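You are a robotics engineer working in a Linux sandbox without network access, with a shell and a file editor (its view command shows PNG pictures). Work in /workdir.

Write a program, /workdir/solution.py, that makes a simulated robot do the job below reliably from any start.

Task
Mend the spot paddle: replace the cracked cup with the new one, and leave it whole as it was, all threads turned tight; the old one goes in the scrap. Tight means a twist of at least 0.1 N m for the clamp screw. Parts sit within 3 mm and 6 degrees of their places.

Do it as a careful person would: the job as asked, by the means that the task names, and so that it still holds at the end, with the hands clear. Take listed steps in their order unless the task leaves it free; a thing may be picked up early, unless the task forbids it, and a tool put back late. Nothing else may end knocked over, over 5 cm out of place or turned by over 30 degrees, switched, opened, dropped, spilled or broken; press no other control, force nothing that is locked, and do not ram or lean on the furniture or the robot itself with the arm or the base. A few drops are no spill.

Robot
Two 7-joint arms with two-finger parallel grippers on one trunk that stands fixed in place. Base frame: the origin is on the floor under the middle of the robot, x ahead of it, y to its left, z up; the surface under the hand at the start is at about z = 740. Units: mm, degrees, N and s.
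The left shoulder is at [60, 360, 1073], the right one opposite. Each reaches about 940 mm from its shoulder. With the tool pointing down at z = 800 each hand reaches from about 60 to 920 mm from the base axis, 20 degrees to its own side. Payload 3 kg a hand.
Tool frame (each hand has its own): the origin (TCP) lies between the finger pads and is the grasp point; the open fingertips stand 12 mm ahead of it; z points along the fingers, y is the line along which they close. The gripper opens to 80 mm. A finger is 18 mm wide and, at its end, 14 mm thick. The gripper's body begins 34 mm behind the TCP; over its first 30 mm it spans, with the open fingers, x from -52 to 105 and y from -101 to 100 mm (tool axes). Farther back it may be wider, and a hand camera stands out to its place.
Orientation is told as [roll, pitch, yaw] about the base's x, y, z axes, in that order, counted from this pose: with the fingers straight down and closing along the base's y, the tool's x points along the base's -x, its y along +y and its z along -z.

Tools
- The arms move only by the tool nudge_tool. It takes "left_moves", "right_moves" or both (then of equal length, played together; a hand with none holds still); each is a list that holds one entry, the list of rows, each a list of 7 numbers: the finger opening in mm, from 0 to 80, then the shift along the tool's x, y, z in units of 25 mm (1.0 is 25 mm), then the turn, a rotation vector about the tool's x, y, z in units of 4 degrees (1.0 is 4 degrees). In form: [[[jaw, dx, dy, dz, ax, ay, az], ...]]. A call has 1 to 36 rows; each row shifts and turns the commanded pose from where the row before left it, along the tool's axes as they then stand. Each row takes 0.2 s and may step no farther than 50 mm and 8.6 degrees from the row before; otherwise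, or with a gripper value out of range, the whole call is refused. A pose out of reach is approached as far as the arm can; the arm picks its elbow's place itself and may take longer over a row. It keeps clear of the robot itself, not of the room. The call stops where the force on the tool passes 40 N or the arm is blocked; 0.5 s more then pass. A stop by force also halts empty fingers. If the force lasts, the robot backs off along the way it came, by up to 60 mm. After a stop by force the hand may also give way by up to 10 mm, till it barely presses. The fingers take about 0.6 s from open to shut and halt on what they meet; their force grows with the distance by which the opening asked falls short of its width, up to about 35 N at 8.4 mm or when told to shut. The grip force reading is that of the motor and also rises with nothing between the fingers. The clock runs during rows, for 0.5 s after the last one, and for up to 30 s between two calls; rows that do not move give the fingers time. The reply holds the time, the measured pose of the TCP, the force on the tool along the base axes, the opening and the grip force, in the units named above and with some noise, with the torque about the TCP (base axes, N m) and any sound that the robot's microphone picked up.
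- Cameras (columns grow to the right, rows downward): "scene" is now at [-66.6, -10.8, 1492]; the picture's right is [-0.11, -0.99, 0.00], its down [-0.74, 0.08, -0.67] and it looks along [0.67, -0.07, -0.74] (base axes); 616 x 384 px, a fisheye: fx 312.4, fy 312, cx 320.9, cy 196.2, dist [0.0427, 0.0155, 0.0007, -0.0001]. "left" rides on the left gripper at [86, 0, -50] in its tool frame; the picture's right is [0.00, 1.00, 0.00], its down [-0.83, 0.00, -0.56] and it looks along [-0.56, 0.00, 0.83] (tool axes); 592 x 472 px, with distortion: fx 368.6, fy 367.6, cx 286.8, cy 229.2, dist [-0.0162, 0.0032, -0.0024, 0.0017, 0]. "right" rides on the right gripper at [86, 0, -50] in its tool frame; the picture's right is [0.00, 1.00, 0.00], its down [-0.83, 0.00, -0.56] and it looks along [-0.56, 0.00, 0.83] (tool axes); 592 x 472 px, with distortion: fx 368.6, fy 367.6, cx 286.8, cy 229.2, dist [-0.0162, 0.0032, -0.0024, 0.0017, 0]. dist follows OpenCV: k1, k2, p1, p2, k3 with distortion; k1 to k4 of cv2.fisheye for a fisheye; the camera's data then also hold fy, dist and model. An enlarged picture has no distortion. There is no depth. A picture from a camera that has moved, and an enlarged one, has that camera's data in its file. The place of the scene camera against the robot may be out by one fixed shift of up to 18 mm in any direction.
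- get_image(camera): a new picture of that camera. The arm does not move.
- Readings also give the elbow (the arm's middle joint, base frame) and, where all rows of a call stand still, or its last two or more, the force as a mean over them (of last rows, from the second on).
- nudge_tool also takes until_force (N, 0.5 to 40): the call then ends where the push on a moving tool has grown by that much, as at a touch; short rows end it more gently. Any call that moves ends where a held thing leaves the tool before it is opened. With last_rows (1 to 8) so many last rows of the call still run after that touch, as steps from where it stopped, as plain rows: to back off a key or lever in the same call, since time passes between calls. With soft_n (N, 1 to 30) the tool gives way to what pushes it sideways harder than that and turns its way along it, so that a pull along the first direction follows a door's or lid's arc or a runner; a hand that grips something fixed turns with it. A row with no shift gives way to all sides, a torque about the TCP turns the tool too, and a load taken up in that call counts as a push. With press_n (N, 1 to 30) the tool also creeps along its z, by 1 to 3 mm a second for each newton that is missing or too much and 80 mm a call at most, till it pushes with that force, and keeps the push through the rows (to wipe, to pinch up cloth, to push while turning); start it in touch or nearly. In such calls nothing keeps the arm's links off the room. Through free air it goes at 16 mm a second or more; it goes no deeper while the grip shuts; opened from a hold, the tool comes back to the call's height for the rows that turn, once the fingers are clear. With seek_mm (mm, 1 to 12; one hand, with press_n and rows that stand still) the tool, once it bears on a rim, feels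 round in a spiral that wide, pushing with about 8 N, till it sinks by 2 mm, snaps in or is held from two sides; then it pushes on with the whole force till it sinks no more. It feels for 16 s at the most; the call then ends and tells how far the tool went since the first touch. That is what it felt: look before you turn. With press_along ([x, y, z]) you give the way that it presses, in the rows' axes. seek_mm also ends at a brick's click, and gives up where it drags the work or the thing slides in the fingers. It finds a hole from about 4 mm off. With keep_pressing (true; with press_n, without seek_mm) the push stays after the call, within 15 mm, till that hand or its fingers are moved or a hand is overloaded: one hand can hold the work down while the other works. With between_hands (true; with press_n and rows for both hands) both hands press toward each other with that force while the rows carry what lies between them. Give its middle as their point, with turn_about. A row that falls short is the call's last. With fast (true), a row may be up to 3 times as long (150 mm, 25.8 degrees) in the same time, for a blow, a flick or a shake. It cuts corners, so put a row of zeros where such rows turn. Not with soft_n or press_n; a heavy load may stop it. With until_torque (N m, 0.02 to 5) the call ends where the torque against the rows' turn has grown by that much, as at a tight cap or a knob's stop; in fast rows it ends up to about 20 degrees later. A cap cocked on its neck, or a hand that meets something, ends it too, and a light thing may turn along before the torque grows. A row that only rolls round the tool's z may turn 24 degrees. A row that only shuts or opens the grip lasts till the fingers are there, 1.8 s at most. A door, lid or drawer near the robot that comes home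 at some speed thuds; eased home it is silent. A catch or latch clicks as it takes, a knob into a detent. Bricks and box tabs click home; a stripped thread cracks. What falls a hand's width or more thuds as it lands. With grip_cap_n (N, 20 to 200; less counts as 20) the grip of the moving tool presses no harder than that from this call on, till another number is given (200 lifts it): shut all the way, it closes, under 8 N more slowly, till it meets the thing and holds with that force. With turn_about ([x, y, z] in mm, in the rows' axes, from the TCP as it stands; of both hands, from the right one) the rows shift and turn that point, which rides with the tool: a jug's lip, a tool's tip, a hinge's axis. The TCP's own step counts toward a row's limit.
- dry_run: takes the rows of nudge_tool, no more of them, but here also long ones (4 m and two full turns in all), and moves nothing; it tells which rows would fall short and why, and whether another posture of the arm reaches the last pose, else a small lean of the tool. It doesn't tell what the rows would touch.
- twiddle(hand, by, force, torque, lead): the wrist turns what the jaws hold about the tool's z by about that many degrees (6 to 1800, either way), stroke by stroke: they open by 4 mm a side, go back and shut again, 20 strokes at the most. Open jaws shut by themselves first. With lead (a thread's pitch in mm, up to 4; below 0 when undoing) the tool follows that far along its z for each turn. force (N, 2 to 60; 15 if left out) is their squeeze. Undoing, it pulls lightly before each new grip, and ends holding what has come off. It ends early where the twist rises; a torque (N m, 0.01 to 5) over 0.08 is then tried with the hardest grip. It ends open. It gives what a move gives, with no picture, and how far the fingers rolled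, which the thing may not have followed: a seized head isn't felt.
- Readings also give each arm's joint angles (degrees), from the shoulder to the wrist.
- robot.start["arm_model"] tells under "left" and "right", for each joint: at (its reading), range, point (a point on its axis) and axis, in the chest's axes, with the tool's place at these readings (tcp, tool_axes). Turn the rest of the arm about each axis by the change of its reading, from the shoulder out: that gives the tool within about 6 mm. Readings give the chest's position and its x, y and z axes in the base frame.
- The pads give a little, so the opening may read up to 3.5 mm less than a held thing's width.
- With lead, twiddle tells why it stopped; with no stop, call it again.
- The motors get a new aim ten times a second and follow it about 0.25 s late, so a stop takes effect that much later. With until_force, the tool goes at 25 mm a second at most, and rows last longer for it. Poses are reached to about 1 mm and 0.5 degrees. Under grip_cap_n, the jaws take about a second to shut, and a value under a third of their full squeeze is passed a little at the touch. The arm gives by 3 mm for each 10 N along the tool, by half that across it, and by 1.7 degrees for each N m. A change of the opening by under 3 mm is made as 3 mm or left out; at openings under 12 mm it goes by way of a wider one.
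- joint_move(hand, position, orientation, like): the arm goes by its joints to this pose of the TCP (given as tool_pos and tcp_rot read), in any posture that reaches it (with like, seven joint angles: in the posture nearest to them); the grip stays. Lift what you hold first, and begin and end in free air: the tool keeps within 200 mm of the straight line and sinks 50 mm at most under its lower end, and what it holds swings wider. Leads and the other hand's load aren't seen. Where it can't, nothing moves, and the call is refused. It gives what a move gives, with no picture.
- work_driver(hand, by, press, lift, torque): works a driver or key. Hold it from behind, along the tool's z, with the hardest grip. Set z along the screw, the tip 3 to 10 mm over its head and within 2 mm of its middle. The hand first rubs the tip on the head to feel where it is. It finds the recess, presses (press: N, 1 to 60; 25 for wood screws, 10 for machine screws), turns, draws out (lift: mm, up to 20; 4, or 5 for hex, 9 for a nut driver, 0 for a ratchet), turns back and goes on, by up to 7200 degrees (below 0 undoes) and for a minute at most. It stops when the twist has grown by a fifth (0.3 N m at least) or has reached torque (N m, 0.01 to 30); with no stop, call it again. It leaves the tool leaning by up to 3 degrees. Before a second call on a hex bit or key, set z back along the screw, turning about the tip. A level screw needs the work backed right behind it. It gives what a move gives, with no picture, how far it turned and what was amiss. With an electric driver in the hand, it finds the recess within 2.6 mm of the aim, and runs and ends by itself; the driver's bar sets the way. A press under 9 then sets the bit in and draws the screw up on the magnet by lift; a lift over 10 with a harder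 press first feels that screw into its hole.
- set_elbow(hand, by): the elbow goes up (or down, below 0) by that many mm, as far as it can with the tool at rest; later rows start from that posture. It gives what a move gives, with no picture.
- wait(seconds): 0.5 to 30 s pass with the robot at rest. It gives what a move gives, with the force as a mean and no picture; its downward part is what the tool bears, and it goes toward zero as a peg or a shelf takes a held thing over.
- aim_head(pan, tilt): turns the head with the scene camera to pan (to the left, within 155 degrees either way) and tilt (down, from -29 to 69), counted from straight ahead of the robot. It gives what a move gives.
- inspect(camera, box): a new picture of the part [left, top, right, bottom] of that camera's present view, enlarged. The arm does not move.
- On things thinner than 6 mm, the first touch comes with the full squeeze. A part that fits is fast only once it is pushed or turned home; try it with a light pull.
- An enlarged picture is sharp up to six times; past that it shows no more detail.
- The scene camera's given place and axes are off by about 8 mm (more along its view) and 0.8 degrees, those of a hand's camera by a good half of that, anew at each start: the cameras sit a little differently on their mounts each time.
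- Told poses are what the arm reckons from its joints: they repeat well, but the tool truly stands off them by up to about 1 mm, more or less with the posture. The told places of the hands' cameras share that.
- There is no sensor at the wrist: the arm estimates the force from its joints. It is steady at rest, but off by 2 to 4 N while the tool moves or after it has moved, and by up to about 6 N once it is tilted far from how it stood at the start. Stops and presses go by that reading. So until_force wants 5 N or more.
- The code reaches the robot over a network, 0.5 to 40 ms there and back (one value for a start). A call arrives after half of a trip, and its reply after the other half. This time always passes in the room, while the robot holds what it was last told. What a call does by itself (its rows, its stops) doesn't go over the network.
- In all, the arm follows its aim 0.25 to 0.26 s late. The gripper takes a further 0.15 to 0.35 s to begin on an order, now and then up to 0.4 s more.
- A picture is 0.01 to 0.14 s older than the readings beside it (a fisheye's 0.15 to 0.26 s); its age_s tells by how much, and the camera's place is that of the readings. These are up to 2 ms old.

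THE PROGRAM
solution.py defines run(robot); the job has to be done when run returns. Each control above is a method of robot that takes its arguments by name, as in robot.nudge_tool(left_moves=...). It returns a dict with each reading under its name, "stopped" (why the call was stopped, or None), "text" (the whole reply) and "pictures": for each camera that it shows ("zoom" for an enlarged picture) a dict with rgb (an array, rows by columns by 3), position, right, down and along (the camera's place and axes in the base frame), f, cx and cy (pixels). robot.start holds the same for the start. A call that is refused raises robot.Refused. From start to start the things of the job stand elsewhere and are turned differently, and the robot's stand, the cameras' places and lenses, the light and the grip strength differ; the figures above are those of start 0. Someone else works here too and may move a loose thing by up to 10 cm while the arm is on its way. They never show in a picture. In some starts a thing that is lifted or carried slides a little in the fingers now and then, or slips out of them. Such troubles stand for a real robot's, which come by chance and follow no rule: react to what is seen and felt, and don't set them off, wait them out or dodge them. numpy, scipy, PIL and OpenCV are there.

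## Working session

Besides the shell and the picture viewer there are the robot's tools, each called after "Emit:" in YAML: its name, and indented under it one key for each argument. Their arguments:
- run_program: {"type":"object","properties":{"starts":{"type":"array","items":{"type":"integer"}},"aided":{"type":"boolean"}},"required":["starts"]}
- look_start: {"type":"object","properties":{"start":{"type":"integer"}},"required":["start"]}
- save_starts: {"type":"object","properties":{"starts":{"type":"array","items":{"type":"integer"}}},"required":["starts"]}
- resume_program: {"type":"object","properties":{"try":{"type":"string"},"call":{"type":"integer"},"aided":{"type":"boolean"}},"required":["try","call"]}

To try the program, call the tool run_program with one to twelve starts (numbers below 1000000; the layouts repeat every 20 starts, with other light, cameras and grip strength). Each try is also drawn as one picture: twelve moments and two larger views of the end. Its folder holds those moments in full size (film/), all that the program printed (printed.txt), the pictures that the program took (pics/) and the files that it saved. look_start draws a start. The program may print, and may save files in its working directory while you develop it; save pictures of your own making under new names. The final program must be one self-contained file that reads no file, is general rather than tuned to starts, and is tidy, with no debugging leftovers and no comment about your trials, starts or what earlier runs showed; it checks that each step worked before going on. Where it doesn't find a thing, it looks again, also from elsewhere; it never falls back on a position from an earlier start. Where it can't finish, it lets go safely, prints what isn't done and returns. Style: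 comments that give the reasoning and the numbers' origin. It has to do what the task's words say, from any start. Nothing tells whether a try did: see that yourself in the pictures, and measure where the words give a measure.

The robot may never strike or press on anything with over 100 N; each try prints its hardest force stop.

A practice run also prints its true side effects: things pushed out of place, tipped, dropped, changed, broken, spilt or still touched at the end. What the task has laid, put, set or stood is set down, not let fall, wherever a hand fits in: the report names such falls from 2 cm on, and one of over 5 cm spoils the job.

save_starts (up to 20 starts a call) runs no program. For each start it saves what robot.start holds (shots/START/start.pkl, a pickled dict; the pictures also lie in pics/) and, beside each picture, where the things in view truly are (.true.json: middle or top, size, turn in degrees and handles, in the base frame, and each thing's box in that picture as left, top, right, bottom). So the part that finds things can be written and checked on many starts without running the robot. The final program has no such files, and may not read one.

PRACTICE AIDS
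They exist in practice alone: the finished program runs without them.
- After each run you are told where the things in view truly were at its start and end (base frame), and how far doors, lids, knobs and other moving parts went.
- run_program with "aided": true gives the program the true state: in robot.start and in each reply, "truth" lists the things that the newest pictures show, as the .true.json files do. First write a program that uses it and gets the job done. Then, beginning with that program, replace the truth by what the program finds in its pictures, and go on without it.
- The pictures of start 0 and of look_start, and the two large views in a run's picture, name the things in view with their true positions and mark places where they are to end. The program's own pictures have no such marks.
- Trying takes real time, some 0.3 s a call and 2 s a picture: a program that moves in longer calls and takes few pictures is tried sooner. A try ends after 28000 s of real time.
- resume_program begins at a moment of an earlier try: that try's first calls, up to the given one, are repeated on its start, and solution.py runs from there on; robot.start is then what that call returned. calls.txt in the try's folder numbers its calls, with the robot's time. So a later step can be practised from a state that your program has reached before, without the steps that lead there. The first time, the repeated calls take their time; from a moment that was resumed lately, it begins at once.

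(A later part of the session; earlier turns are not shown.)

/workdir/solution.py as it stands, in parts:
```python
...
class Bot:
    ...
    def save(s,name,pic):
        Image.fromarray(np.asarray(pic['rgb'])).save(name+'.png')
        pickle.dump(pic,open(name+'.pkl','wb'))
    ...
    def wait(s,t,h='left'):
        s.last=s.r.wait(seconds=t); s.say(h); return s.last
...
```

```bash
mkdir -p /workdir/src && cd /workdir/src && cat > a_geometry.py <<'EOF'
"""Mend the spot paddle: put the new cup in place of the cracked one.

Units are mm, degrees and N.  Poses are 4 x 4 matrices.
"""
import cv2
import numpy as np
from scipy.spatial.transform import Rotation


class Trouble(Exception):
    """A step did not work and cannot be put right."""


# ------------------------------------------------------------------ geometry

def pose(x=0.0, y=0.0, z=0.0, yaw=0.0):
    return nudge([x, y, z, 0, 0, yaw])


def nudge(v):
    """The pose of a shift v[:3] and a rotation vector v[3:]."""
    T = np.eye(4)
    T[:3, :3] = cv2.Rodrigues(np.radians(np.array(v[3:], float)))[0]
    T[:3, 3] = v[:3]
    return T


def as_nudge(T):
    return np.r_[T[:3, 3], Rotation.from_matrix(T[:3, :3]).as_rotvec(degrees=True)]


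def raised(T, dz):
    return pose(z=dz) @ T


def carry(T, points):
    return points @ T[:3, :3].T + T[:3, 3]


def heading(T):
    """The yaw, read from the y axis, which stays level when a tool pitches."""
    return np.degrees(np.arctan2(-T[0, 1], T[1, 1]))


def wrap(angle):
    return (angle + 180) % 360 - 180


def apart(A, B):
    """The distance and the angle between two poses."""
    v = as_nudge(inv(A) @ B)
    return norm(v[:3]), norm(v[3:])


inv, norm = np.linalg.inv, np.linalg.norm
DOWN = np.diag([-1.0, 1.0, -1.0, 1.0])  # the tool at roll, pitch, yaw = 0
EOF
cat > d_arm.py <<'EOF'


# ---------------------------------------------------------------------- arms

class Arm:
    """One arm, moved to poses in the base frame."""

    def __init__(self, robot, name):
        self.robot, self.name = robot, name
        self.side = 1 if name == "left" else -1
        self.shoulder = np.array([60.0, 360.0 * self.side])
        self.reply = robot.start
        self.jaw = 80.0
        # Rows add to the pose last commanded, not to the one reached, so
        # that pose is kept account of here.
        self.aim, self.yaw, self.trusted = self.pose, heading(self.pose), 1
        self.mount = np.eye(4)  # the camera's true pose against its told one

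    def reading(self, what):
        return self.reply[f"{self.name}_{what}"]

    @property
    def pose(self):
        T = np.eye(4)
        T[:3, :3] = Rotation.from_euler("xyz", self.reading("tcp_rot"), degrees=True).as_matrix()
        T[:3, 3] = self.reading("tool_pos")
        return T @ DOWN

    @property
    def gap(self):
        return self.reading("finger_gap")

    @property
    def lag(self):
        """How far the tool is held above its aim; it pushes with 3.3 N a mm."""
        return self.pose[2, 3] - self.aim[2, 3]

    def send(self, steps, free=False, **options):
        """Plays (opening, step) pairs.  False if the arm was stopped."""
        for first in range(0, len(steps), 36):
            some = steps[first:first + 36]
            rows = [[float(jaw), *map(float, np.divide(v, [25, 25, 25, 4, 4, 4]))] for jaw, v in some]
            self.reply = self.robot.nudge_tool(**{self.name + "_moves": [rows]}, **options)
            for self.jaw, v in some:
                self.set_aim(self.aim @ nudge(v))
            if self.reply["stopped"]:
                self.set_aim(self.pose)
                self.trusted = 1
                return False
        if free:
            # In free air the reading is the aim plus some 0.5 mm and 0.3
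            # degrees of joint friction.  Angles are averaged for longer,
            # since their error grows into a shift on every long move.
            self.trusted = min(self.trusted + 1, 12)
            error = as_nudge(inv(self.aim) @ self.pose)
            if norm(error[:3]) > 6 or norm(error[3:]) > 3:
                self.set_aim(self.pose)
                self.trusted = 1
                return False
            self.set_aim(self.aim @ nudge(np.r_[error[:3] / 2, error[3:] / self.trusted]))
        return True

    def set_aim(self, T):
        self.aim = T
        self.yaw += wrap(heading(T) - self.yaw)

    def wrist_yaw(self, T):
        """The pose's yaw, unwound to lie within the last joint's range."""
        out = T[:2, 3] - self.shoulder
        # That range is -209 to 119 degrees: its middle lies 45 degrees inward.
        middle = np.degrees(np.arctan2(out[1], out[0])) - 45 * self.side
        return middle + wrap(heading(T) - middle)

    def line(self, A, yaw_a, B, yaw_b, stride):
        """The steps of a straight move, at most `stride` mm and 8 degrees each."""
        lean_a, lean_b = (pose(yaw=-yaw) @ T for yaw, T in ((yaw_a, A), (yaw_b, B)))
        lean = np.r_[0, 0, 0, as_nudge(inv(lean_a) @ lean_b)[3:]]
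        count = int(max(norm(B[:3, 3] - A[:3, 3]) / stride, (abs(yaw_b - yaw_a) + norm(lean)) / 8)) + 1
        way = []
        for t in np.linspace(0, 1, count + 1):
            T = pose(yaw=yaw_a + t * (yaw_b - yaw_a)) @ lean_a @ nudge(t * lean)
            T[:3, 3] = (1 - t) * A[:3, 3] + t * B[:3, 3]
            way.append(T)
        return [(self.jaw, as_nudge(inv(a) @ b)) for a, b in zip(way, way[1:])]

    def move(self, goal, stride=10, rest=0, free=True, **options):
        """Goes straight to a pose nearby; `rest` more rows let the arm settle."""
        yaw = self.yaw + wrap(heading(goal) - self.yaw)
        steps = self.line(self.aim, self.yaw, goal, yaw, stride)
        return self.send(steps + [(self.jaw, np.zeros(6))] * rest, free, **options)

    def travel(self, goal, height, stride=35):
        """Goes up to that height, across, and down to the pose."""
        height = max(height, min(self.aim[2, 3], goal[2, 3]))
        start, end = (raised(T, max(0, height - T[2, 3])) for T in (self.aim, goal))
        yaw = self.wrist_yaw(goal)
        steps = self.line(self.aim, self.yaw, start, self.yaw, 20)
        steps += self.line(start, self.yaw, end, yaw, stride)
        steps += self.line(end, yaw, goal, yaw, 20)
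        return self.send(steps + [(self.jaw, np.zeros(6))] * 2, free=True)

    def grip(self, jaw):
        return self.send([(jaw, np.zeros(6))])
EOF
cat > x_aided.py <<'EOF'


# ---- development only: the procedure with true places, to gather pictures
import pickle, io
from PIL import Image
class Log:
    def __init__(s, robot):
        s.r=robot; s.start=robot.start; s.Refused=robot.Refused; s.n=0; s.truth={}; s.label=''; s.last=robot.start; s.npic=0; s.T=[]
    def __getattr__(s,name):
        def call(**kw):
            r=getattr(s.r,name)(**kw); s.n+=1
            if 'left_tool_pos' in r: s.last=r
            s.T=r.get('truth',s.T)
            if r.get('pictures') and name in('get_image','inspect'):
                k=list(r['pictures'])[0]; p=dict(r['pictures'][k]); b=io.BytesIO(); Image.fromarray(np.asarray(p['rgb'])).save(b,'png',compress_level=1); p['rgb']=b.getvalue()
                s.npic+=1
                pickle.dump(dict(pic=p,cam=kw['camera'],zoom=name=='inspect',truth=s.T,read={k:v for k,v in s.last.items() if k.startswith(('left_','right_'))},own={k:v for k,v in r.items() if k.startswith(('left_','right_'))}),open(f'{s.npic:03d}_{s.label}.pkl','wb'))
            elif name!='get_image':
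                h='right' if 'right_moves' in kw or kw.get('hand')=='right' else 'left'
                ex={k:v for k,v in r.items() if not k.startswith(('left','right','chest','head','text','truth','pictures','time','stopped'))}
                print(f"  {s.n} {r['time']} {h[0]} {r[h+'_tool_pos']} {r[h+'_tcp_rot']} F{r[h+'_wrist_force']} gap {r[h+'_finger_gap']} {r[h+'_grasp_force']} el{r[h+'_elbow'][2]:.0f} j7 {r[h+'_joint angles'][6]}",(r['stopped'] or '')[:90],ex or '')
            return r
        return call
def run(robot):
    R=Log(robot); L=Arm(R,'left'); Q=Arm(R,'right')
    def shot(cam,label,box=None):
        R.label=label
        R.get_image(camera=cam) if box is None else R.inspect(camera=cam,box=box)
    def tr(name,near=None):
        c=[t for t in R.T if t['name']==name]
        if not c: return None
        t=c[0] if near is None else min(c,key=lambda t:norm(np.array(t['centre'][:2])-near[:2,3]))
        return t
    OFF={'spot paddle board':(0,0,-8),'paddle carrier':(28,0,-31.5),'screw cover':(0,0,-6),'clamp bar':(0,0,-4.5),'rubber pad strip':(0,0,-2.5),'new cup':(40.5,0,6),'cracked cup':(40.5,0,6),'red scrap tray':(0,0,-12.5)}
    W={}
    def upd(*names):
        for n in names:
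            t=tr(n)
            if t is None: print('   not seen',n); continue
            T=pose(*t['centre'],t['yaw']+90)@pose(*OFF[n]); T[2,3]=t['foot_top_z'][0]+{'spot paddle board':8,'new cup':23,'cracked cup':23}.get(n,0)
            if n in W and (apart(T,W[n])[0]>4 or apart(T,W[n])[1]>4): print('   MOVED',n,as_nudge(W[n]).round(1),as_nudge(T).round(1))
            W[n]=T; print('   T',n,t['centre'],t['yaw'],t['tilt'])
    def park(a):
        a.travel(pose(450,430*a.side,1020)@DOWN,900)
    def look_pose(p,d,yaw):
        T=pose(yaw=yaw)@DOWN; T[:3,3]=p-T[:3,:3]@(np.array([86,0,-50.])+d*np.array([-.562,0,.827])); return T
    park(L); park(Q); R.aim_head(pan=-2,tilt=53); R.wait(seconds=.5); shot('scene','scene'); upd(*[n for n in OFF if n!='rubber pad strip' and n!='clamp bar'])
    shot('scene','scenez',[170,95,470,300])
    B=W['spot paddle board']; CAR='paddle carrier'; H=875
    for a in(Q,L):
        c=W[CAR][:3,3]+[-15,0,40]
        a.travel(look_pose(B[:3,3]+[-30,0,0],450,0),H); shot(a.name,'calA_'+a.name); shot(a.name,'calF_'+a.name,[40,320,240,472]); shot(a.name,'calG_'+a.name,[350,320,550,472])
        for k,yaw in(('B',0),('C',-90*a.side),('D',-170*a.side)):
            a.travel(look_pose(c,200,yaw),H); shot(a.name,'cal'+k+'_'+a.name)
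        if a is Q: park(a)
    G={'screw cover':(pose(0,0,13,-90)@DOWN,36,22),'clamp bar':(pose(0,0,16.5,-90)@DOWN,34,22),'rubber pad strip':(pose(0,-46,12.9,-90)@DOWN,32,22),'new cup':(pose(-55,0,6,180)@DOWN,80,72)}
    G['cracked cup']=G['new cup']
    SEAT={'screw cover':59,'clamp bar':49,'rubber pad strip':44,'new cup':41}
    def pick(a,n,tag):
        g,op,w=G[n]
        for k in range(4):
            a.jaw=op
            if n=='new cup' and k==0: a.travel(look_pose((W[n]@pose(-40))[:3,3],200,heading(W[n]@g)),H); shot(a.name,tag+'far'); upd(n)
            a.travel(raised(W[n]@g,45),H); old=W[n]; shot(a.name,tag+'hover'); upd(n,CAR)
            if apart(old,W[n])[0]>5: continue
            a.move(raised(W[n]@g,10)); ok=a.move(W[n]@g,3,until_force=12)
            if not ok: a.move(raised(a.aim,45)); continue
            a.grip(0)
            if abs(a.gap-w)>3: print('   MISS'); a.grip(op); a.move(raised(a.aim,45)); continue
            shot(a.name,tag+'grip'); upd(n)
            if n=='screw cover':
                for i in range(5): a.move(raised(a.aim,2.5),2.5,free=False); t=tr(CAR); print('   lag',round(a.lag,1),t and t['foot_top_z'])
            a.move(raised(a.aim,30),6); return
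        raise Trouble(n)
    def held(a,n):
        t=tr(n); print('   held',n,t and (t['centre'],t['yaw'],t['tilt']),'expected',(a.pose@inv(G[n][0])@inv(pose(*OFF[n])))[:3,3].round(1),a.gap)
        if a.gap<5: raise Trouble('dropped '+n)
    def lay(a,n,T,tag):
        g,op,w=G[n]
        a.travel(raised(T@g,40),H,25); shot(a.name,tag+'over'); held(a,n)
        a.move(raised(T@g,6)); a.move(raised(T@g,-1.5),2,free=False,until_force=12); print('   lag',round(a.lag,1)); a.grip(op); a.move(raised(a.aim,45)); W[n]=T; shot(a.name,tag+'laid'); upd(n)
    def put(a,n,tag):
        g,op,w=G[n]; seat=lambda:W[CAR]@pose(z=SEAT[n])@g
        top=63-SEAT[n]
        a.travel(raised(seat(),top+25),H,25); shot(a.name,tag+'high'); held(a,n); upd(CAR)
        a.move(raised(seat(),top+4),rest=2); shot(a.name,tag+'low'); held(a,n)
        ok=a.move(raised(seat(),-2),2,free=False,until_force=15); print('   seat',round(a.pose[2,3]-seat()[2,3],1),'lag',round(a.lag,1))
        if n=='screw cover':
            for i in range(4): a.move(raised(a.aim,-2),2,free=False); print('   seat',round(a.pose[2,3]-seat()[2,3],1),'lag',round(a.lag,1),tr(n)['foot_top_z'])
            a.move(raised(a.aim,a.lag),2,free=False)
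        a.grip(op); a.move(raised(a.aim,45),rest=2); W[n]=W[CAR]@pose(z=SEAT[n]); shot(a.name,tag+'on'); upd(n,CAR)
        if norm(W[n][:3,3]-(W[CAR]@pose(z=SEAT[n]))[:3,3])>3: raise Trouble('not seated '+n)
    def screw_at(y):
        S=W[CAR]@pose(0,y,58); t=tr('clamp screw',S)
        if t and norm(np.array(t['centre'][:2])-S[:2,3])<3: S[:2,3]=(S[:2,3]+t['centre'][:2])/2
        return S
    def tell(S,txt): t=tr('clamp screw',S); print('   screw',txt,t and (t['centre'],t['yaw'],t['tilt'],t['foot_top_z']),'car',tr(CAR) and tr(CAR)['yaw'])
    def strokes(a,sign,n):
        lead=sign*20/360; st=[(0,[0,0,lead,0,0,20*sign])]*4+[(18,np.zeros(6))]+[(18,[0,0,-lead,0,0,-20*sign])]*4+[(0,np.zeros(6))]
        ok=a.send(st*n); e=apart(a.pose,a.aim)[0]
        if not ok or e>2.5 or not 8<a.gap<11.5: raise Trouble('strokes')
    def touch(a,T):
        a.move(raised(T,4)); a.move(raised(T,-2.5),2,free=False); z=a.pose[2,3]; print('   touch',round(z-T[2,3],2),'lag',round(a.lag,1)); return z
    def hole(i): return B@pose(-70,-157.5+22.5*i,25)
    ZB=[230,200,390,330]
    def unscrew(y,i):
        a=Q; a.jaw=18; tag=f'un{i}'
        a.travel(raised(screw_at(y)@pose(0,0,12,90)@DOWN,40),H); shot('right',tag+'hover'); upd(CAR); S=screw_at(y); tell(S,'found')
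        T=S@pose(0,0,12,50)@DOWN; z=touch(a,T); T[2,3]=z+0.9; a.move(raised(T,2),2,free=False); a.move(T,2); a.grip(0)
        for k in range(7): strokes(a,-1,3); tell(S,k)
        a.grip(18); a.move(raised(T@pose(yaw=-40),4)); a.grip(0); a.move(raised(a.aim,3),1.5,free=False); print('   lag',round(a.lag,1))
        if a.lag<-1.5: raise Trouble('still engaged')
        a.move(raised(a.aim,35),5)
        g=pose(0,0,12.9,90)@DOWN
        a.travel(raised(hole(i)@g,23+20),H,25); shot('right',tag+'over'); shot('right',tag+'overz',[190,230,390,440]); tell(a.pose,'held')
        a.move(raised(hole(i)@g,26)); a.move(raised(hole(i)@g,-0.3),2,free=False,until_force=8); print('   in',round(a.pose[2,3]-(hole(i)@g)[2,3],1))
        if a.pose[2,3]-(hole(i)@g)[2,3]>3: raise Trouble('stand')
        a.grip(18); a.move(raised(a.aim,40),rest=2); shot('right',tag+'laid'); tell(hole(i),'parked')
    def screw_in(y,i):
        a=Q; a.jaw=18; tag=f'in{i}'; g=pose(0,0,12.9,90)@DOWN
        a.travel(raised(hole(i)@g,40),H); shot('right',tag+'hover'); a.move(raised(hole(i)@g,6)); a.move(hole(i)@g,2); a.grip(0); a.move(raised(a.aim,35),5)
        g=pose(0,0,12.9,130)@DOWN; S=W[CAR]@pose(0,y,58)
        a.travel(raised(S@g,23+20),H,25); shot('right',tag+'over'); shot('right',tag+'overz',[190,230,390,440]); upd(CAR); tell(a.pose,'held'); S=W[CAR]@pose(0,y,58)
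        a.move(raised(S@g,26)); a.move(raised(S@g,2.5),2,free=False,until_force=10); print('   in',round(a.pose[2,3]-(S@g)[2,3],1)); tell(S,'in')
        if a.pose[2,3]-(S@g)[2,3]>6: raise Trouble('hole')
        strokes(a,1,1); tell(S,'first'); a.grip(18)
        T=S@pose(0,0,12,130)@DOWN; z=touch(a,T); T[2,3]=z+0.9; a.move(raised(T,2),2,free=False); a.move(T,2); a.grip(0)
        for k in range(8): strokes(a,1,3); tell(S,k)
        a.grip(18); a.move(raised(T,10)); a.grip(0); print('   head',round(touch(a,raised(T,3.1))-z,2)); a.move(raised(T,40),rest=2); shot('right',tag+'on')
    try:
        far=B@pose(-10,189,8); cup=W['new cup']@pose(-40)
        pick(L,'screw cover','cover'); lay(L,'screw cover',far if norm(cup[:2,3]-far[:2,3])>125 else B@pose(-110,105,0,90),'cover'); park(L)
        unscrew(36,1); unscrew(-36,-1); park(Q)
        W['clamp bar']=W[CAR]@pose(z=49); W['rubber pad strip']=W[CAR]@pose(z=44)
        pick(L,'clamp bar','bar'); lay(L,'clamp bar',B@pose(-68,189,8),'bar')
        pick(L,'rubber pad strip','strip'); lay(L,'rubber pad strip',B@pose(-126,189,8),'strip'); park(L)
        pick(Q,'cracked cup','old'); lay(Q,'cracked cup',W['red scrap tray']@pose(40.5,0,27),'old'); park(Q)
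        pick(L,'new cup','new'); put(L,'new cup','new')
        pick(L,'rubber pad strip','strip2'); put(L,'rubber pad strip','strip2')
        pick(L,'clamp bar','bar2'); put(L,'clamp bar','bar2'); park(L)
        screw_in(36,1); screw_in(-36,-1); park(Q)
        pick(L,'screw cover','cover2'); put(L,'screw cover','cover2'); park(L)
        print('DONE')
    except Trouble as e:
        print('TROUBLE',e)
        for a in(L,Q): shot(a.name,'trouble')
    shot('scene','endz',[170,95,470,300]); print([(t['name'],t['centre'],t['yaw'],t['tilt']) for t in R.T if 'centre' in t])
EOF
cat a_geometry.py d_arm.py x_aided.py > ../solution.py
```

```text
(no output)
```

Emit:
run_program:
  starts: [100]
  aided: true

```text
start 100: the program crashed; ended at 8 s after 6 calls; force stops 0; side effects: none; picture: runs/022_start100/film.png
truly, at the start (base frame, mm): new cup middle [595.0, 250.0, 765.0], turned -90.0 degrees; rubber pad strip middle [455.0, 50.0, 794.0], turned -90.0 degrees; clamp bar middle [455.0, 50.0, 801.0], turned -90.0 degrees; screw cover middle [455.0, 50.0, 813.0], turned -90.0 degrees; cracked cup middle [414.0, 50.0, 783.0], turned -90.0 degrees; scrap top [575.0, -90.0, 752.0], turned -90.0 degrees; red scrap tray middle [575.0, -90.0, 760.0], turned -90.0 degrees; cross screwdriver middle [435.0, -208.0, 763.0], turned 0.0 degrees; spot paddle leaflet middle [786.0, 60.0, 873.0], turned -86.0 degrees; paddle carrier middle [427.0, 50.0, 780.0], turned -90.0 degrees; spot paddle board middle [485.0, 50.0, 756.0], turned -90.0 degrees; grey sorting bin middle [950.0, -345.0, 767.0], turned -90.0 degrees
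truly, at the end (base frame, mm): new cup middle [595.0, 250.0, 765.0], turned -90.0 degrees; rubber pad strip middle [455.0, 50.0, 794.0], turned -90.0 degrees; clamp bar middle [455.0, 50.0, 801.0], turned -90.0 degrees; screw cover middle [455.0, 50.0, 813.0], turned -90.0 degrees; cracked cup middle [414.0, 50.0, 783.0], turned -90.0 degrees; scrap top [575.0, -90.0, 752.0], turned -90.0 degrees; cross screwdriver middle [435.0, -208.0, 763.0], turned 0.0 degrees; red scrap tray middle [575.0, -90.0, 760.0], turned -90.0 degrees
  1 2.6 l [449.8, 430.0, 1020.4] [0.0, 0.0, -0.1] F[0.3, 1.5, 0.2] gap 80.1 0.0 el1396 j7 -7.5  
  2 5.7 r [449.6, -430.3, 1019.6] [0.0, -0.1, 0.0] F[0.4, 0.3, -0.8] gap 80.1 0.1 el1396 j7 -7.5  
  3 7.0 l [449.7, 430.1, 1020.5] [0.0, 0.0, -0.1] F[0.1, 1.2, 0.3] gap 80.1 0.1 el1396 j7 -7.5  
  4 8.0 l [449.7, 430.1, 1020.5] [0.0, 0.0, -0.1] F[0.0, 1.1, 0.2] gap 80.1 0.1 el1396 j7 -7.5  
   not seen spot paddle board
   not seen paddle carrier
   T screw cover [455.0, 50.0, 813.0] -90.0 0
   T new cup [595.0, 250.0, 765.0] -90.0 0
   T cracked cup [414.0, 50.0, 783.0] -90.0 0
   T red scrap tray [575.0, -90.0, 760.0] -90.0 0
Traceback (most recent call last):
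  File "solution.py", line 208, in run
    B=W['spot paddle board']; CAR='paddle carrier'; H=875
      ~^^^^^^^^^^^^^^^^^^^^^
KeyError: 'spot paddle board'
```

```bash
cd /workdir; d=$(ls -d runs/* | tail -1); grep -v "^  [0-9]" $d/printed.txt | grep -v "   T " | cut -c1-150 | head -120; grep "stopped" $d/printed.txt | head
```

```text
   not seen spot paddle board
   not seen paddle carrier
Traceback (most recent call last):
  File "solution.py", line 208, in run
    B=W['spot paddle board']; CAR='paddle carrier'; H=875
      ~^^^^^^^^^^^^^^^^^^^^^
KeyError: 'spot paddle board'
```

```bash
cd /workdir; ls; ls src runs; cat src/a_geometry.py src/d_arm.py
```

```text
base.py
ex.py
fit0.py
geo.py
m1.py
m2.py
pics
runs
shots
solution.py
src
start0
tmp
tools.py
v.py
runs:
002_start0
003_start0
004_start0
005_start0
006_start1
006_start10
006_start2
006_start3
006_start4
006_start5
006_start6
006_start7
006_start8
006_start9
007_start0
008_start0
009_start0
010_start0
011_start0
012_start0
013_start0
014_start0
015_start0
016_start0
017_start0
018_start0
019_start0
020_start0
021_start0
022_start100

src:
a_geometry.py
d_arm.py
x_aided.py
"""Mend the spot paddle: put the new cup in place of the cracked one.

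Units are mm, degrees and N.  Poses are 4 x 4 matrices.
"""
import cv2
import numpy as np
from scipy.spatial.transform import Rotation


class Trouble(Exception):
    """A step did not work and cannot be put right."""


# ------------------------------------------------------------------ geometry

def pose(x=0.0, y=0.0, z=0.0, yaw=0.0):
    return nudge([x, y, z, 0, 0, yaw])


def nudge(v):
    """The pose of a shift v[:3] and a rotation vector v[3:]."""
    T = np.eye(4)
    T[:3, :3] = cv2.Rodrigues(np.radians(np.array(v[3:], float)))[0]
    T[:3, 3] = v[:3]
    return T


def as_nudge(T):
    return np.r_[T[:3, 3], Rotation.from_matrix(T[:3, :3]).as_rotvec(degrees=True)]


def raised(T, dz):
    return pose(z=dz) @ T


def carry(T, points):
    return points @ T[:3, :3].T + T[:3, 3]


def heading(T):
    """The yaw, read from the y axis, which stays level when a tool pitches."""
    return np.degrees(np.arctan2(-T[0, 1], T[1, 1]))


def wrap(angle):
    return (angle + 180) % 360 - 180


def apart(A, B):
    """The distance and the angle between two poses."""
    v = as_nudge(inv(A) @ B)
    return norm(v[:3]), norm(v[3:])


inv, norm = np.linalg.inv, np.linalg.norm
DOWN = np.diag([-1.0, 1.0, -1.0, 1.0])  # the tool at roll, pitch, yaw = 0


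# ---------------------------------------------------------------------- arms

class Arm:
    """One arm, moved to poses in the base frame."""

    def __init__(self, robot, name):
        self.robot, self.name = robot, name
        self.side = 1 if name == "left" else -1
        self.shoulder = np.array([60.0, 360.0 * self.side])
        self.reply = robot.start
        self.jaw = 80.0
        # Rows add to the pose last commanded, not to the one reached, so
        # that pose is kept account of here.
        self.aim, self.yaw, self.trusted = self.pose, heading(self.pose), 1
        self.mount = np.eye(4)  # the camera's true pose against its told one

    def reading(self, what):
        return self.reply[f"{self.name}_{what}"]

    @property
    def pose(self):
        T = np.eye(4)
        T[:3, :3] = Rotation.from_euler("xyz", self.reading("tcp_rot"), degrees=True).as_matrix()
        T[:3, 3] = self.reading("tool_pos")
        return T @ DOWN

    @property
    def gap(self):
        return self.reading("finger_gap")

    @property
    def lag(self):
        """How far the tool is held above its aim; it pushes with 3.3 N a mm."""
        return self.pose[2, 3] - self.aim[2, 3]

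    def send(self, steps, free=False, **options):
        """Plays (opening, step) pairs.  False if the arm was stopped."""
        for first in range(0, len(steps), 36):
            some = steps[first:first + 36]
            rows = [[float(jaw), *map(float, np.divide(v, [25, 25, 25, 4, 4, 4]))] for jaw, v in some]
            self.reply = self.robot.nudge_tool(**{self.name + "_moves": [rows]}, **options)
            for self.jaw, v in some:
                self.set_aim(self.aim @ nudge(v))
            if self.reply["stopped"]:
                self.set_aim(self.pose)
                self.trusted = 1
                return False
        if free:
            # In free air the reading is the aim plus some 0.5 mm and 0.3
            # degrees of joint friction.  Angles are averaged for longer,
            # since their error grows into a shift on every long move.
            self.trusted = min(self.trusted + 1, 12)
            error = as_nudge(inv(self.aim) @ self.pose)
            if norm(error[:3]) > 6 or norm(error[3:]) > 3:
                self.set_aim(self.pose)
                self.trusted = 1
                return False
            self.set_aim(self.aim @ nudge(np.r_[error[:3] / 2, error[3:] / self.trusted]))
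        return True

    def set_aim(self, T):
        self.aim = T
        self.yaw += wrap(heading(T) - self.yaw)

    def wrist_yaw(self, T):
        """The pose's yaw, unwound to lie within the last joint's range."""
        out = T[:2, 3] - self.shoulder
        # That range is -209 to 119 degrees: its middle lies 45 degrees inward.
        middle = np.degrees(np.arctan2(out[1], out[0])) - 45 * self.side
        return middle + wrap(heading(T) - middle)

    def line(self, A, yaw_a, B, yaw_b, stride):
        """The steps of a straight move, at most `stride` mm and 8 degrees each."""
        lean_a, lean_b = (pose(yaw=-yaw) @ T for yaw, T in ((yaw_a, A), (yaw_b, B)))
        lean = np.r_[0, 0, 0, as_nudge(inv(lean_a) @ lean_b)[3:]]
        count = int(max(norm(B[:3, 3] - A[:3, 3]) / stride, (abs(yaw_b - yaw_a) + norm(lean)) / 8)) + 1
        way = []
        for t in np.linspace(0, 1, count + 1):
            T = pose(yaw=yaw_a + t * (yaw_b - yaw_a)) @ lean_a @ nudge(t * lean)
            T[:3, 3] = (1 - t) * A[:3, 3] + t * B[:3, 3]
            way.append(T)
        return [(self.jaw, as_nudge(inv(a) @ b)) for a, b in zip(way, way[1:])]

    def move(self, goal, stride=10, rest=0, free=True, **options):
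        """Goes straight to a pose nearby; `rest` more rows let the arm settle."""
        yaw = self.yaw + wrap(heading(goal) - self.yaw)
        steps = self.line(self.aim, self.yaw, goal, yaw, stride)
        return self.send(steps + [(self.jaw, np.zeros(6))] * rest, free, **options)

    def travel(self, goal, height, stride=35):
        """Goes up to that height, across, and down to the pose."""
        height = max(height, min(self.aim[2, 3], goal[2, 3]))
        start, end = (raised(T, max(0, height - T[2, 3])) for T in (self.aim, goal))
        yaw = self.wrist_yaw(goal)
        steps = self.line(self.aim, self.yaw, start, self.yaw, 20)
        steps += self.line(start, self.yaw, end, yaw, stride)
        steps += self.line(end, yaw, goal, yaw, 20)
        return self.send(steps + [(self.jaw, np.zeros(6))] * 2, free=True)

    def grip(self, jaw):
        return self.send([(jaw, np.zeros(6))])
```

```bash
cd /workdir; cat src/x_aided.py; ls -la runs/022_start100
```

```text
# ---- development only: the procedure with true places, to gather pictures
import pickle, io
from PIL import Image
class Log:
    def __init__(s, robot):
        s.r=robot; s.start=robot.start; s.Refused=robot.Refused; s.n=0; s.truth={}; s.label=''; s.last=robot.start; s.npic=0; s.T=[]
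    def __getattr__(s,name):
        def call(**kw):
            r=getattr(s.r,name)(**kw); s.n+=1
            if 'left_tool_pos' in r: s.last=r
            s.T=r.get('truth',s.T)
            if r.get('pictures') and name in('get_image','inspect'):
                k=list(r['pictures'])[0]; p=dict(r['pictures'][k]); b=io.BytesIO(); Image.fromarray(np.asarray(p['rgb'])).save(b,'png',compress_level=1); p['rgb']=b.getvalue()
                s.npic+=1
                pickle.dump(dict(pic=p,cam=kw['camera'],zoom=name=='inspect',truth=s.T,read={k:v for k,v in s.last.items() if k.startswith(('left_','right_'))},own={k:v for k,v in r.items() if k.startswith(('left_','right_'))}),open(f'{s.npic:03d}_{s.label}.pkl','wb'))
            elif name!='get_image':
                h='right' if 'right_moves' in kw or kw.get('hand')=='right' else 'left'
                ex={k:v for k,v in r.items() if not k.startswith(('left','right','chest','head','text','truth','pictures','time','stopped'))}
                print(f"  {s.n} {r['time']} {h[0]} {r[h+'_tool_pos']} {r[h+'_tcp_rot']} F{r[h+'_wrist_force']} gap {r[h+'_finger_gap']} {r[h+'_grasp_force']} el{r[h+'_elbow'][2]:.0f} j7 {r[h+'_joint angles'][6]}",(r['stopped'] or '')[:90],ex or '')
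            return r
        return call
def run(robot):
    R=Log(robot); L=Arm(R,'left'); Q=Arm(R,'right')
    def shot(cam,label,box=None):
        R.label=label
        R.get_image(camera=cam) if box is None else R.inspect(camera=cam,box=box)
    def tr(name,near=None):
        c=[t for t in R.T if t['name']==name]
        if not c: return None
        t=c[0] if near is None else min(c,key=lambda t:norm(np.array(t['centre'][:2])-near[:2,3]))
        return t
    OFF={'spot paddle board':(0,0,-8),'paddle carrier':(28,0,-31.5),'screw cover':(0,0,-6),'clamp bar':(0,0,-4.5),'rubber pad strip':(0,0,-2.5),'new cup':(40.5,0,6),'cracked cup':(40.5,0,6),'red scrap tray':(0,0,-12.5)}
    W={}
    def upd(*names):
        for n in names:
            t=tr(n)
            if t is None: print('   not seen',n); continue
            T=pose(*t['centre'],t['yaw']+90)@pose(*OFF[n]); T[2,3]=t['foot_top_z'][0]+{'spot paddle board':8,'new cup':23,'cracked cup':23}.get(n,0)
            if n in W and (apart(T,W[n])[0]>4 or apart(T,W[n])[1]>4): print('   MOVED',n,as_nudge(W[n]).round(1),as_nudge(T).round(1))
            W[n]=T; print('   T',n,t['centre'],t['yaw'],t['tilt'])
    def park(a):
        a.travel(pose(450,430*a.side,1020)@DOWN,900)
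    def look_pose(p,d,yaw):
        T=pose(yaw=yaw)@DOWN; T[:3,3]=p-T[:3,:3]@(np.array([86,0,-50.])+d*np.array([-.562,0,.827])); return T
    park(L); park(Q); R.aim_head(pan=-2,tilt=53); R.wait(seconds=.5); shot('scene','scene'); upd(*[n for n in OFF if n!='rubber pad strip' and n!='clamp bar'])
    shot('scene','scenez',[170,95,470,300])
    B=W['spot paddle board']; CAR='paddle carrier'; H=875
    for a in(Q,L):
        c=W[CAR][:3,3]+[-15,0,40]
        a.travel(look_pose(B[:3,3]+[-30,0,0],450,0),H); shot(a.name,'calA_'+a.name); shot(a.name,'calF_'+a.name,[40,320,240,472]); shot(a.name,'calG_'+a.name,[350,320,550,472])
        for k,yaw in(('B',0),('C',-90*a.side),('D',-170*a.side)):
            a.travel(look_pose(c,200,yaw),H); shot(a.name,'cal'+k+'_'+a.name)
        if a is Q: park(a)
    G={'screw cover':(pose(0,0,13,-90)@DOWN,36,22),'clamp bar':(pose(0,0,16.5,-90)@DOWN,34,22),'rubber pad strip':(pose(0,-46,12.9,-90)@DOWN,32,22),'new cup':(pose(-55,0,6,180)@DOWN,80,72)}
    G['cracked cup']=G['new cup']
    SEAT={'screw cover':59,'clamp bar':49,'rubber pad strip':44,'new cup':41}
    def pick(a,n,tag):
        g,op,w=G[n]
        for k in range(4):
            a.jaw=op
            if n=='new cup' and k==0: a.travel(look_pose((W[n]@pose(-40))[:3,3],200,heading(W[n]@g)),H); shot(a.name,tag+'far'); upd(n)
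            a.travel(raised(W[n]@g,45),H); old=W[n]; shot(a.name,tag+'hover'); upd(n,CAR)
            if apart(old,W[n])[0]>5: continue
            a.move(raised(W[n]@g,10)); ok=a.move(W[n]@g,3,until_force=12)
            if not ok: a.move(raised(a.aim,45)); continue
            a.grip(0)
            if abs(a.gap-w)>3: print('   MISS'); a.grip(op); a.move(raised(a.aim,45)); continue
            shot(a.name,tag+'grip'); upd(n)
            if n=='screw cover':
                for i in range(5): a.move(raised(a.aim,2.5),2.5,free=False); t=tr(CAR); print('   lag',round(a.lag,1),t and t['foot_top_z'])
            a.move(raised(a.aim,30),6); return
        raise Trouble(n)
    def held(a,n):
        t=tr(n); print('   held',n,t and (t['centre'],t['yaw'],t['tilt']),'expected',(a.pose@inv(G[n][0])@inv(pose(*OFF[n])))[:3,3].round(1),a.gap)
        if a.gap<5: raise Trouble('dropped '+n)
    def lay(a,n,T,tag):
        g,op,w=G[n]
        a.travel(raised(T@g,40),H,25); shot(a.name,tag+'over'); held(a,n)
        a.move(raised(T@g,6)); a.move(raised(T@g,-1.5),2,free=False,until_force=12); print('   lag',round(a.lag,1)); a.grip(op); a.move(raised(a.aim,45)); W[n]=T; shot(a.name,tag+'laid'); upd(n)
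    def put(a,n,tag):
        g,op,w=G[n]; seat=lambda:W[CAR]@pose(z=SEAT[n])@g
        top=63-SEAT[n]
        a.travel(raised(seat(),top+25),H,25); shot(a.name,tag+'high'); held(a,n); upd(CAR)
        a.move(raised(seat(),top+4),rest=2); shot(a.name,tag+'low'); held(a,n)
        ok=a.move(raised(seat(),-2),2,free=False,until_force=15); print('   seat',round(a.pose[2,3]-seat()[2,3],1),'lag',round(a.lag,1))
        if n=='screw cover':
            for i in range(4): a.move(raised(a.aim,-2),2,free=False); print('   seat',round(a.pose[2,3]-seat()[2,3],1),'lag',round(a.lag,1),tr(n)['foot_top_z'])
            a.move(raised(a.aim,a.lag),2,free=False)
        a.grip(op); a.move(raised(a.aim,45),rest=2); W[n]=W[CAR]@pose(z=SEAT[n]); shot(a.name,tag+'on'); upd(n,CAR)
        if norm(W[n][:3,3]-(W[CAR]@pose(z=SEAT[n]))[:3,3])>3: raise Trouble('not seated '+n)
    def screw_at(y):
        S=W[CAR]@pose(0,y,58); t=tr('clamp screw',S)
        if t and norm(np.array(t['centre'][:2])-S[:2,3])<3: S[:2,3]=(S[:2,3]+t['centre'][:2])/2
        return S
    def tell(S,txt): t=tr('clamp screw',S); print('   screw',txt,t and (t['centre'],t['yaw'],t['tilt'],t['foot_top_z']),'car',tr(CAR) and tr(CAR)['yaw'])
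    def strokes(a,sign,n):
        lead=sign*20/360; st=[(0,[0,0,lead,0,0,20*sign])]*4+[(18,np.zeros(6))]+[(18,[0,0,-lead,0,0,-20*sign])]*4+[(0,np.zeros(6))]
        ok=a.send(st*n); e=apart(a.pose,a.aim)[0]
        if not ok or e>2.5 or not 8<a.gap<11.5: raise Trouble('strokes')
    def touch(a,T):
        a.move(raised(T,4)); a.move(raised(T,-2.5),2,free=False); z=a.pose[2,3]; print('   touch',round(z-T[2,3],2),'lag',round(a.lag,1)); return z
    def hole(i): return B@pose(-70,-157.5+22.5*i,25)
    ZB=[230,200,390,330]
    def unscrew(y,i):
        a=Q; a.jaw=18; tag=f'un{i}'
        a.travel(raised(screw_at(y)@pose(0,0,12,90)@DOWN,40),H); shot('right',tag+'hover'); upd(CAR); S=screw_at(y); tell(S,'found')
        T=S@pose(0,0,12,50)@DOWN; z=touch(a,T); T[2,3]=z+0.9; a.move(raised(T,2),2,free=False); a.move(T,2); a.grip(0)
        for k in range(7): strokes(a,-1,3); tell(S,k)
        a.grip(18); a.move(raised(T@pose(yaw=-40),4)); a.grip(0); a.move(raised(a.aim,3),1.5,free=False); print('   lag',round(a.lag,1))
        if a.lag<-1.5: raise Trouble('still engaged')
        a.move(raised(a.aim,35),5)
        g=pose(0,0,12.9,90)@DOWN
        a.travel(raised(hole(i)@g,23+20),H,25); shot('right',tag+'over'); shot('right',tag+'overz',[190,230,390,440]); tell(a.pose,'held')
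        a.move(raised(hole(i)@g,26)); a.move(raised(hole(i)@g,-0.3),2,free=False,until_force=8); print('   in',round(a.pose[2,3]-(hole(i)@g)[2,3],1))
        if a.pose[2,3]-(hole(i)@g)[2,3]>3: raise Trouble('stand')
        a.grip(18); a.move(raised(a.aim,40),rest=2); shot('right',tag+'laid'); tell(hole(i),'parked')
    def screw_in(y,i):
        a=Q; a.jaw=18; tag=f'in{i}'; g=pose(0,0,12.9,90)@DOWN
        a.travel(raised(hole(i)@g,40),H); shot('right',tag+'hover'); a.move(raised(hole(i)@g,6)); a.move(hole(i)@g,2); a.grip(0); a.move(raised(a.aim,35),5)
        g=pose(0,0,12.9,130)@DOWN; S=W[CAR]@pose(0,y,58)
        a.travel(raised(S@g,23+20),H,25); shot('right',tag+'over'); shot('right',tag+'overz',[190,230,390,440]); upd(CAR); tell(a.pose,'held'); S=W[CAR]@pose(0,y,58)
        a.move(raised(S@g,26)); a.move(raised(S@g,2.5),2,free=False,until_force=10); print('   in',round(a.pose[2,3]-(S@g)[2,3],1)); tell(S,'in')
        if a.pose[2,3]-(S@g)[2,3]>6: raise Trouble('hole')
        strokes(a,1,1); tell(S,'first'); a.grip(18)
        T=S@pose(0,0,12,130)@DOWN; z=touch(a,T); T[2,3]=z+0.9; a.move(raised(T,2),2,free=False); a.move(T,2); a.grip(0)
        for k in range(8): strokes(a,1,3); tell(S,k)
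        a.grip(18); a.move(raised(T,10)); a.grip(0); print('   head',round(touch(a,raised(T,3.1))-z,2)); a.move(raised(T,40),rest=2); shot('right',tag+'on')
    try:
        far=B@pose(-10,189,8); cup=W['new cup']@pose(-40)
        pick(L,'screw cover','cover'); lay(L,'screw cover',far if norm(cup[:2,3]-far[:2,3])>125 else B@pose(-110,105,0,90),'cover'); park(L)
        unscrew(36,1); unscrew(-36,-1); park(Q)
        W['clamp bar']=W[CAR]@pose(z=49); W['rubber pad strip']=W[CAR]@pose(z=44)
        pick(L,'clamp bar','bar'); lay(L,'clamp bar',B@pose(-68,189,8),'bar')
        pick(L,'rubber pad strip','strip'); lay(L,'rubber pad strip',B@pose(-126,189,8),'strip'); park(L)
        pick(Q,'cracked cup','old'); lay(Q,'cracked cup',W['red scrap tray']@pose(40.5,0,27),'old'); park(Q)
        pick(L,'new cup','new'); put(L,'new cup','new')
        pick(L,'rubber pad strip','strip2'); put(L,'rubber pad strip','strip2')
        pick(L,'clamp bar','bar2'); put(L,'clamp bar','bar2'); park(L)
        screw_in(36,1); screw_in(-36,-1); park(Q)
        pick(L,'screw cover','cover2'); put(L,'screw cover','cover2'); park(L)
        print('DONE')
    except Trouble as e:
        print('TROUBLE',e)
        for a in(L,Q): shot(a.name,'trouble')
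    shot('scene','endz',[170,95,470,300]); print([(t['name'],t['centre'],t['yaw'],t['tilt']) for t in R.T if 'centre' in t])
total 1840
drwxr-xr-x  4 agent agent   4096 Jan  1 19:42 .
drwxr-xr-x 32 agent agent   4096 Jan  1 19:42 ..
-rw-r--r--  1 agent agent 355986 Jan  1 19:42 001_scene.pkl
-rw-r--r--  1 agent agent 553678 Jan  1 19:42 002_scenez.pkl
-rw-r--r--  1 agent agent    102 Jan  1  1970 calls.txt
drwxr-xr-x  2 agent agent   4096 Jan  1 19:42 film
-rw-r--r--  1 agent agent 928186 Jan  1  1970 film.png
drwxr-xr-x  2 agent agent   4096 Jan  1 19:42 pics
-rw-r--r--  1 agent agent   1040 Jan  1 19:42 printed.txt
-rw-r--r--  1 agent agent  16291 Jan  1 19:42 solution.py
```

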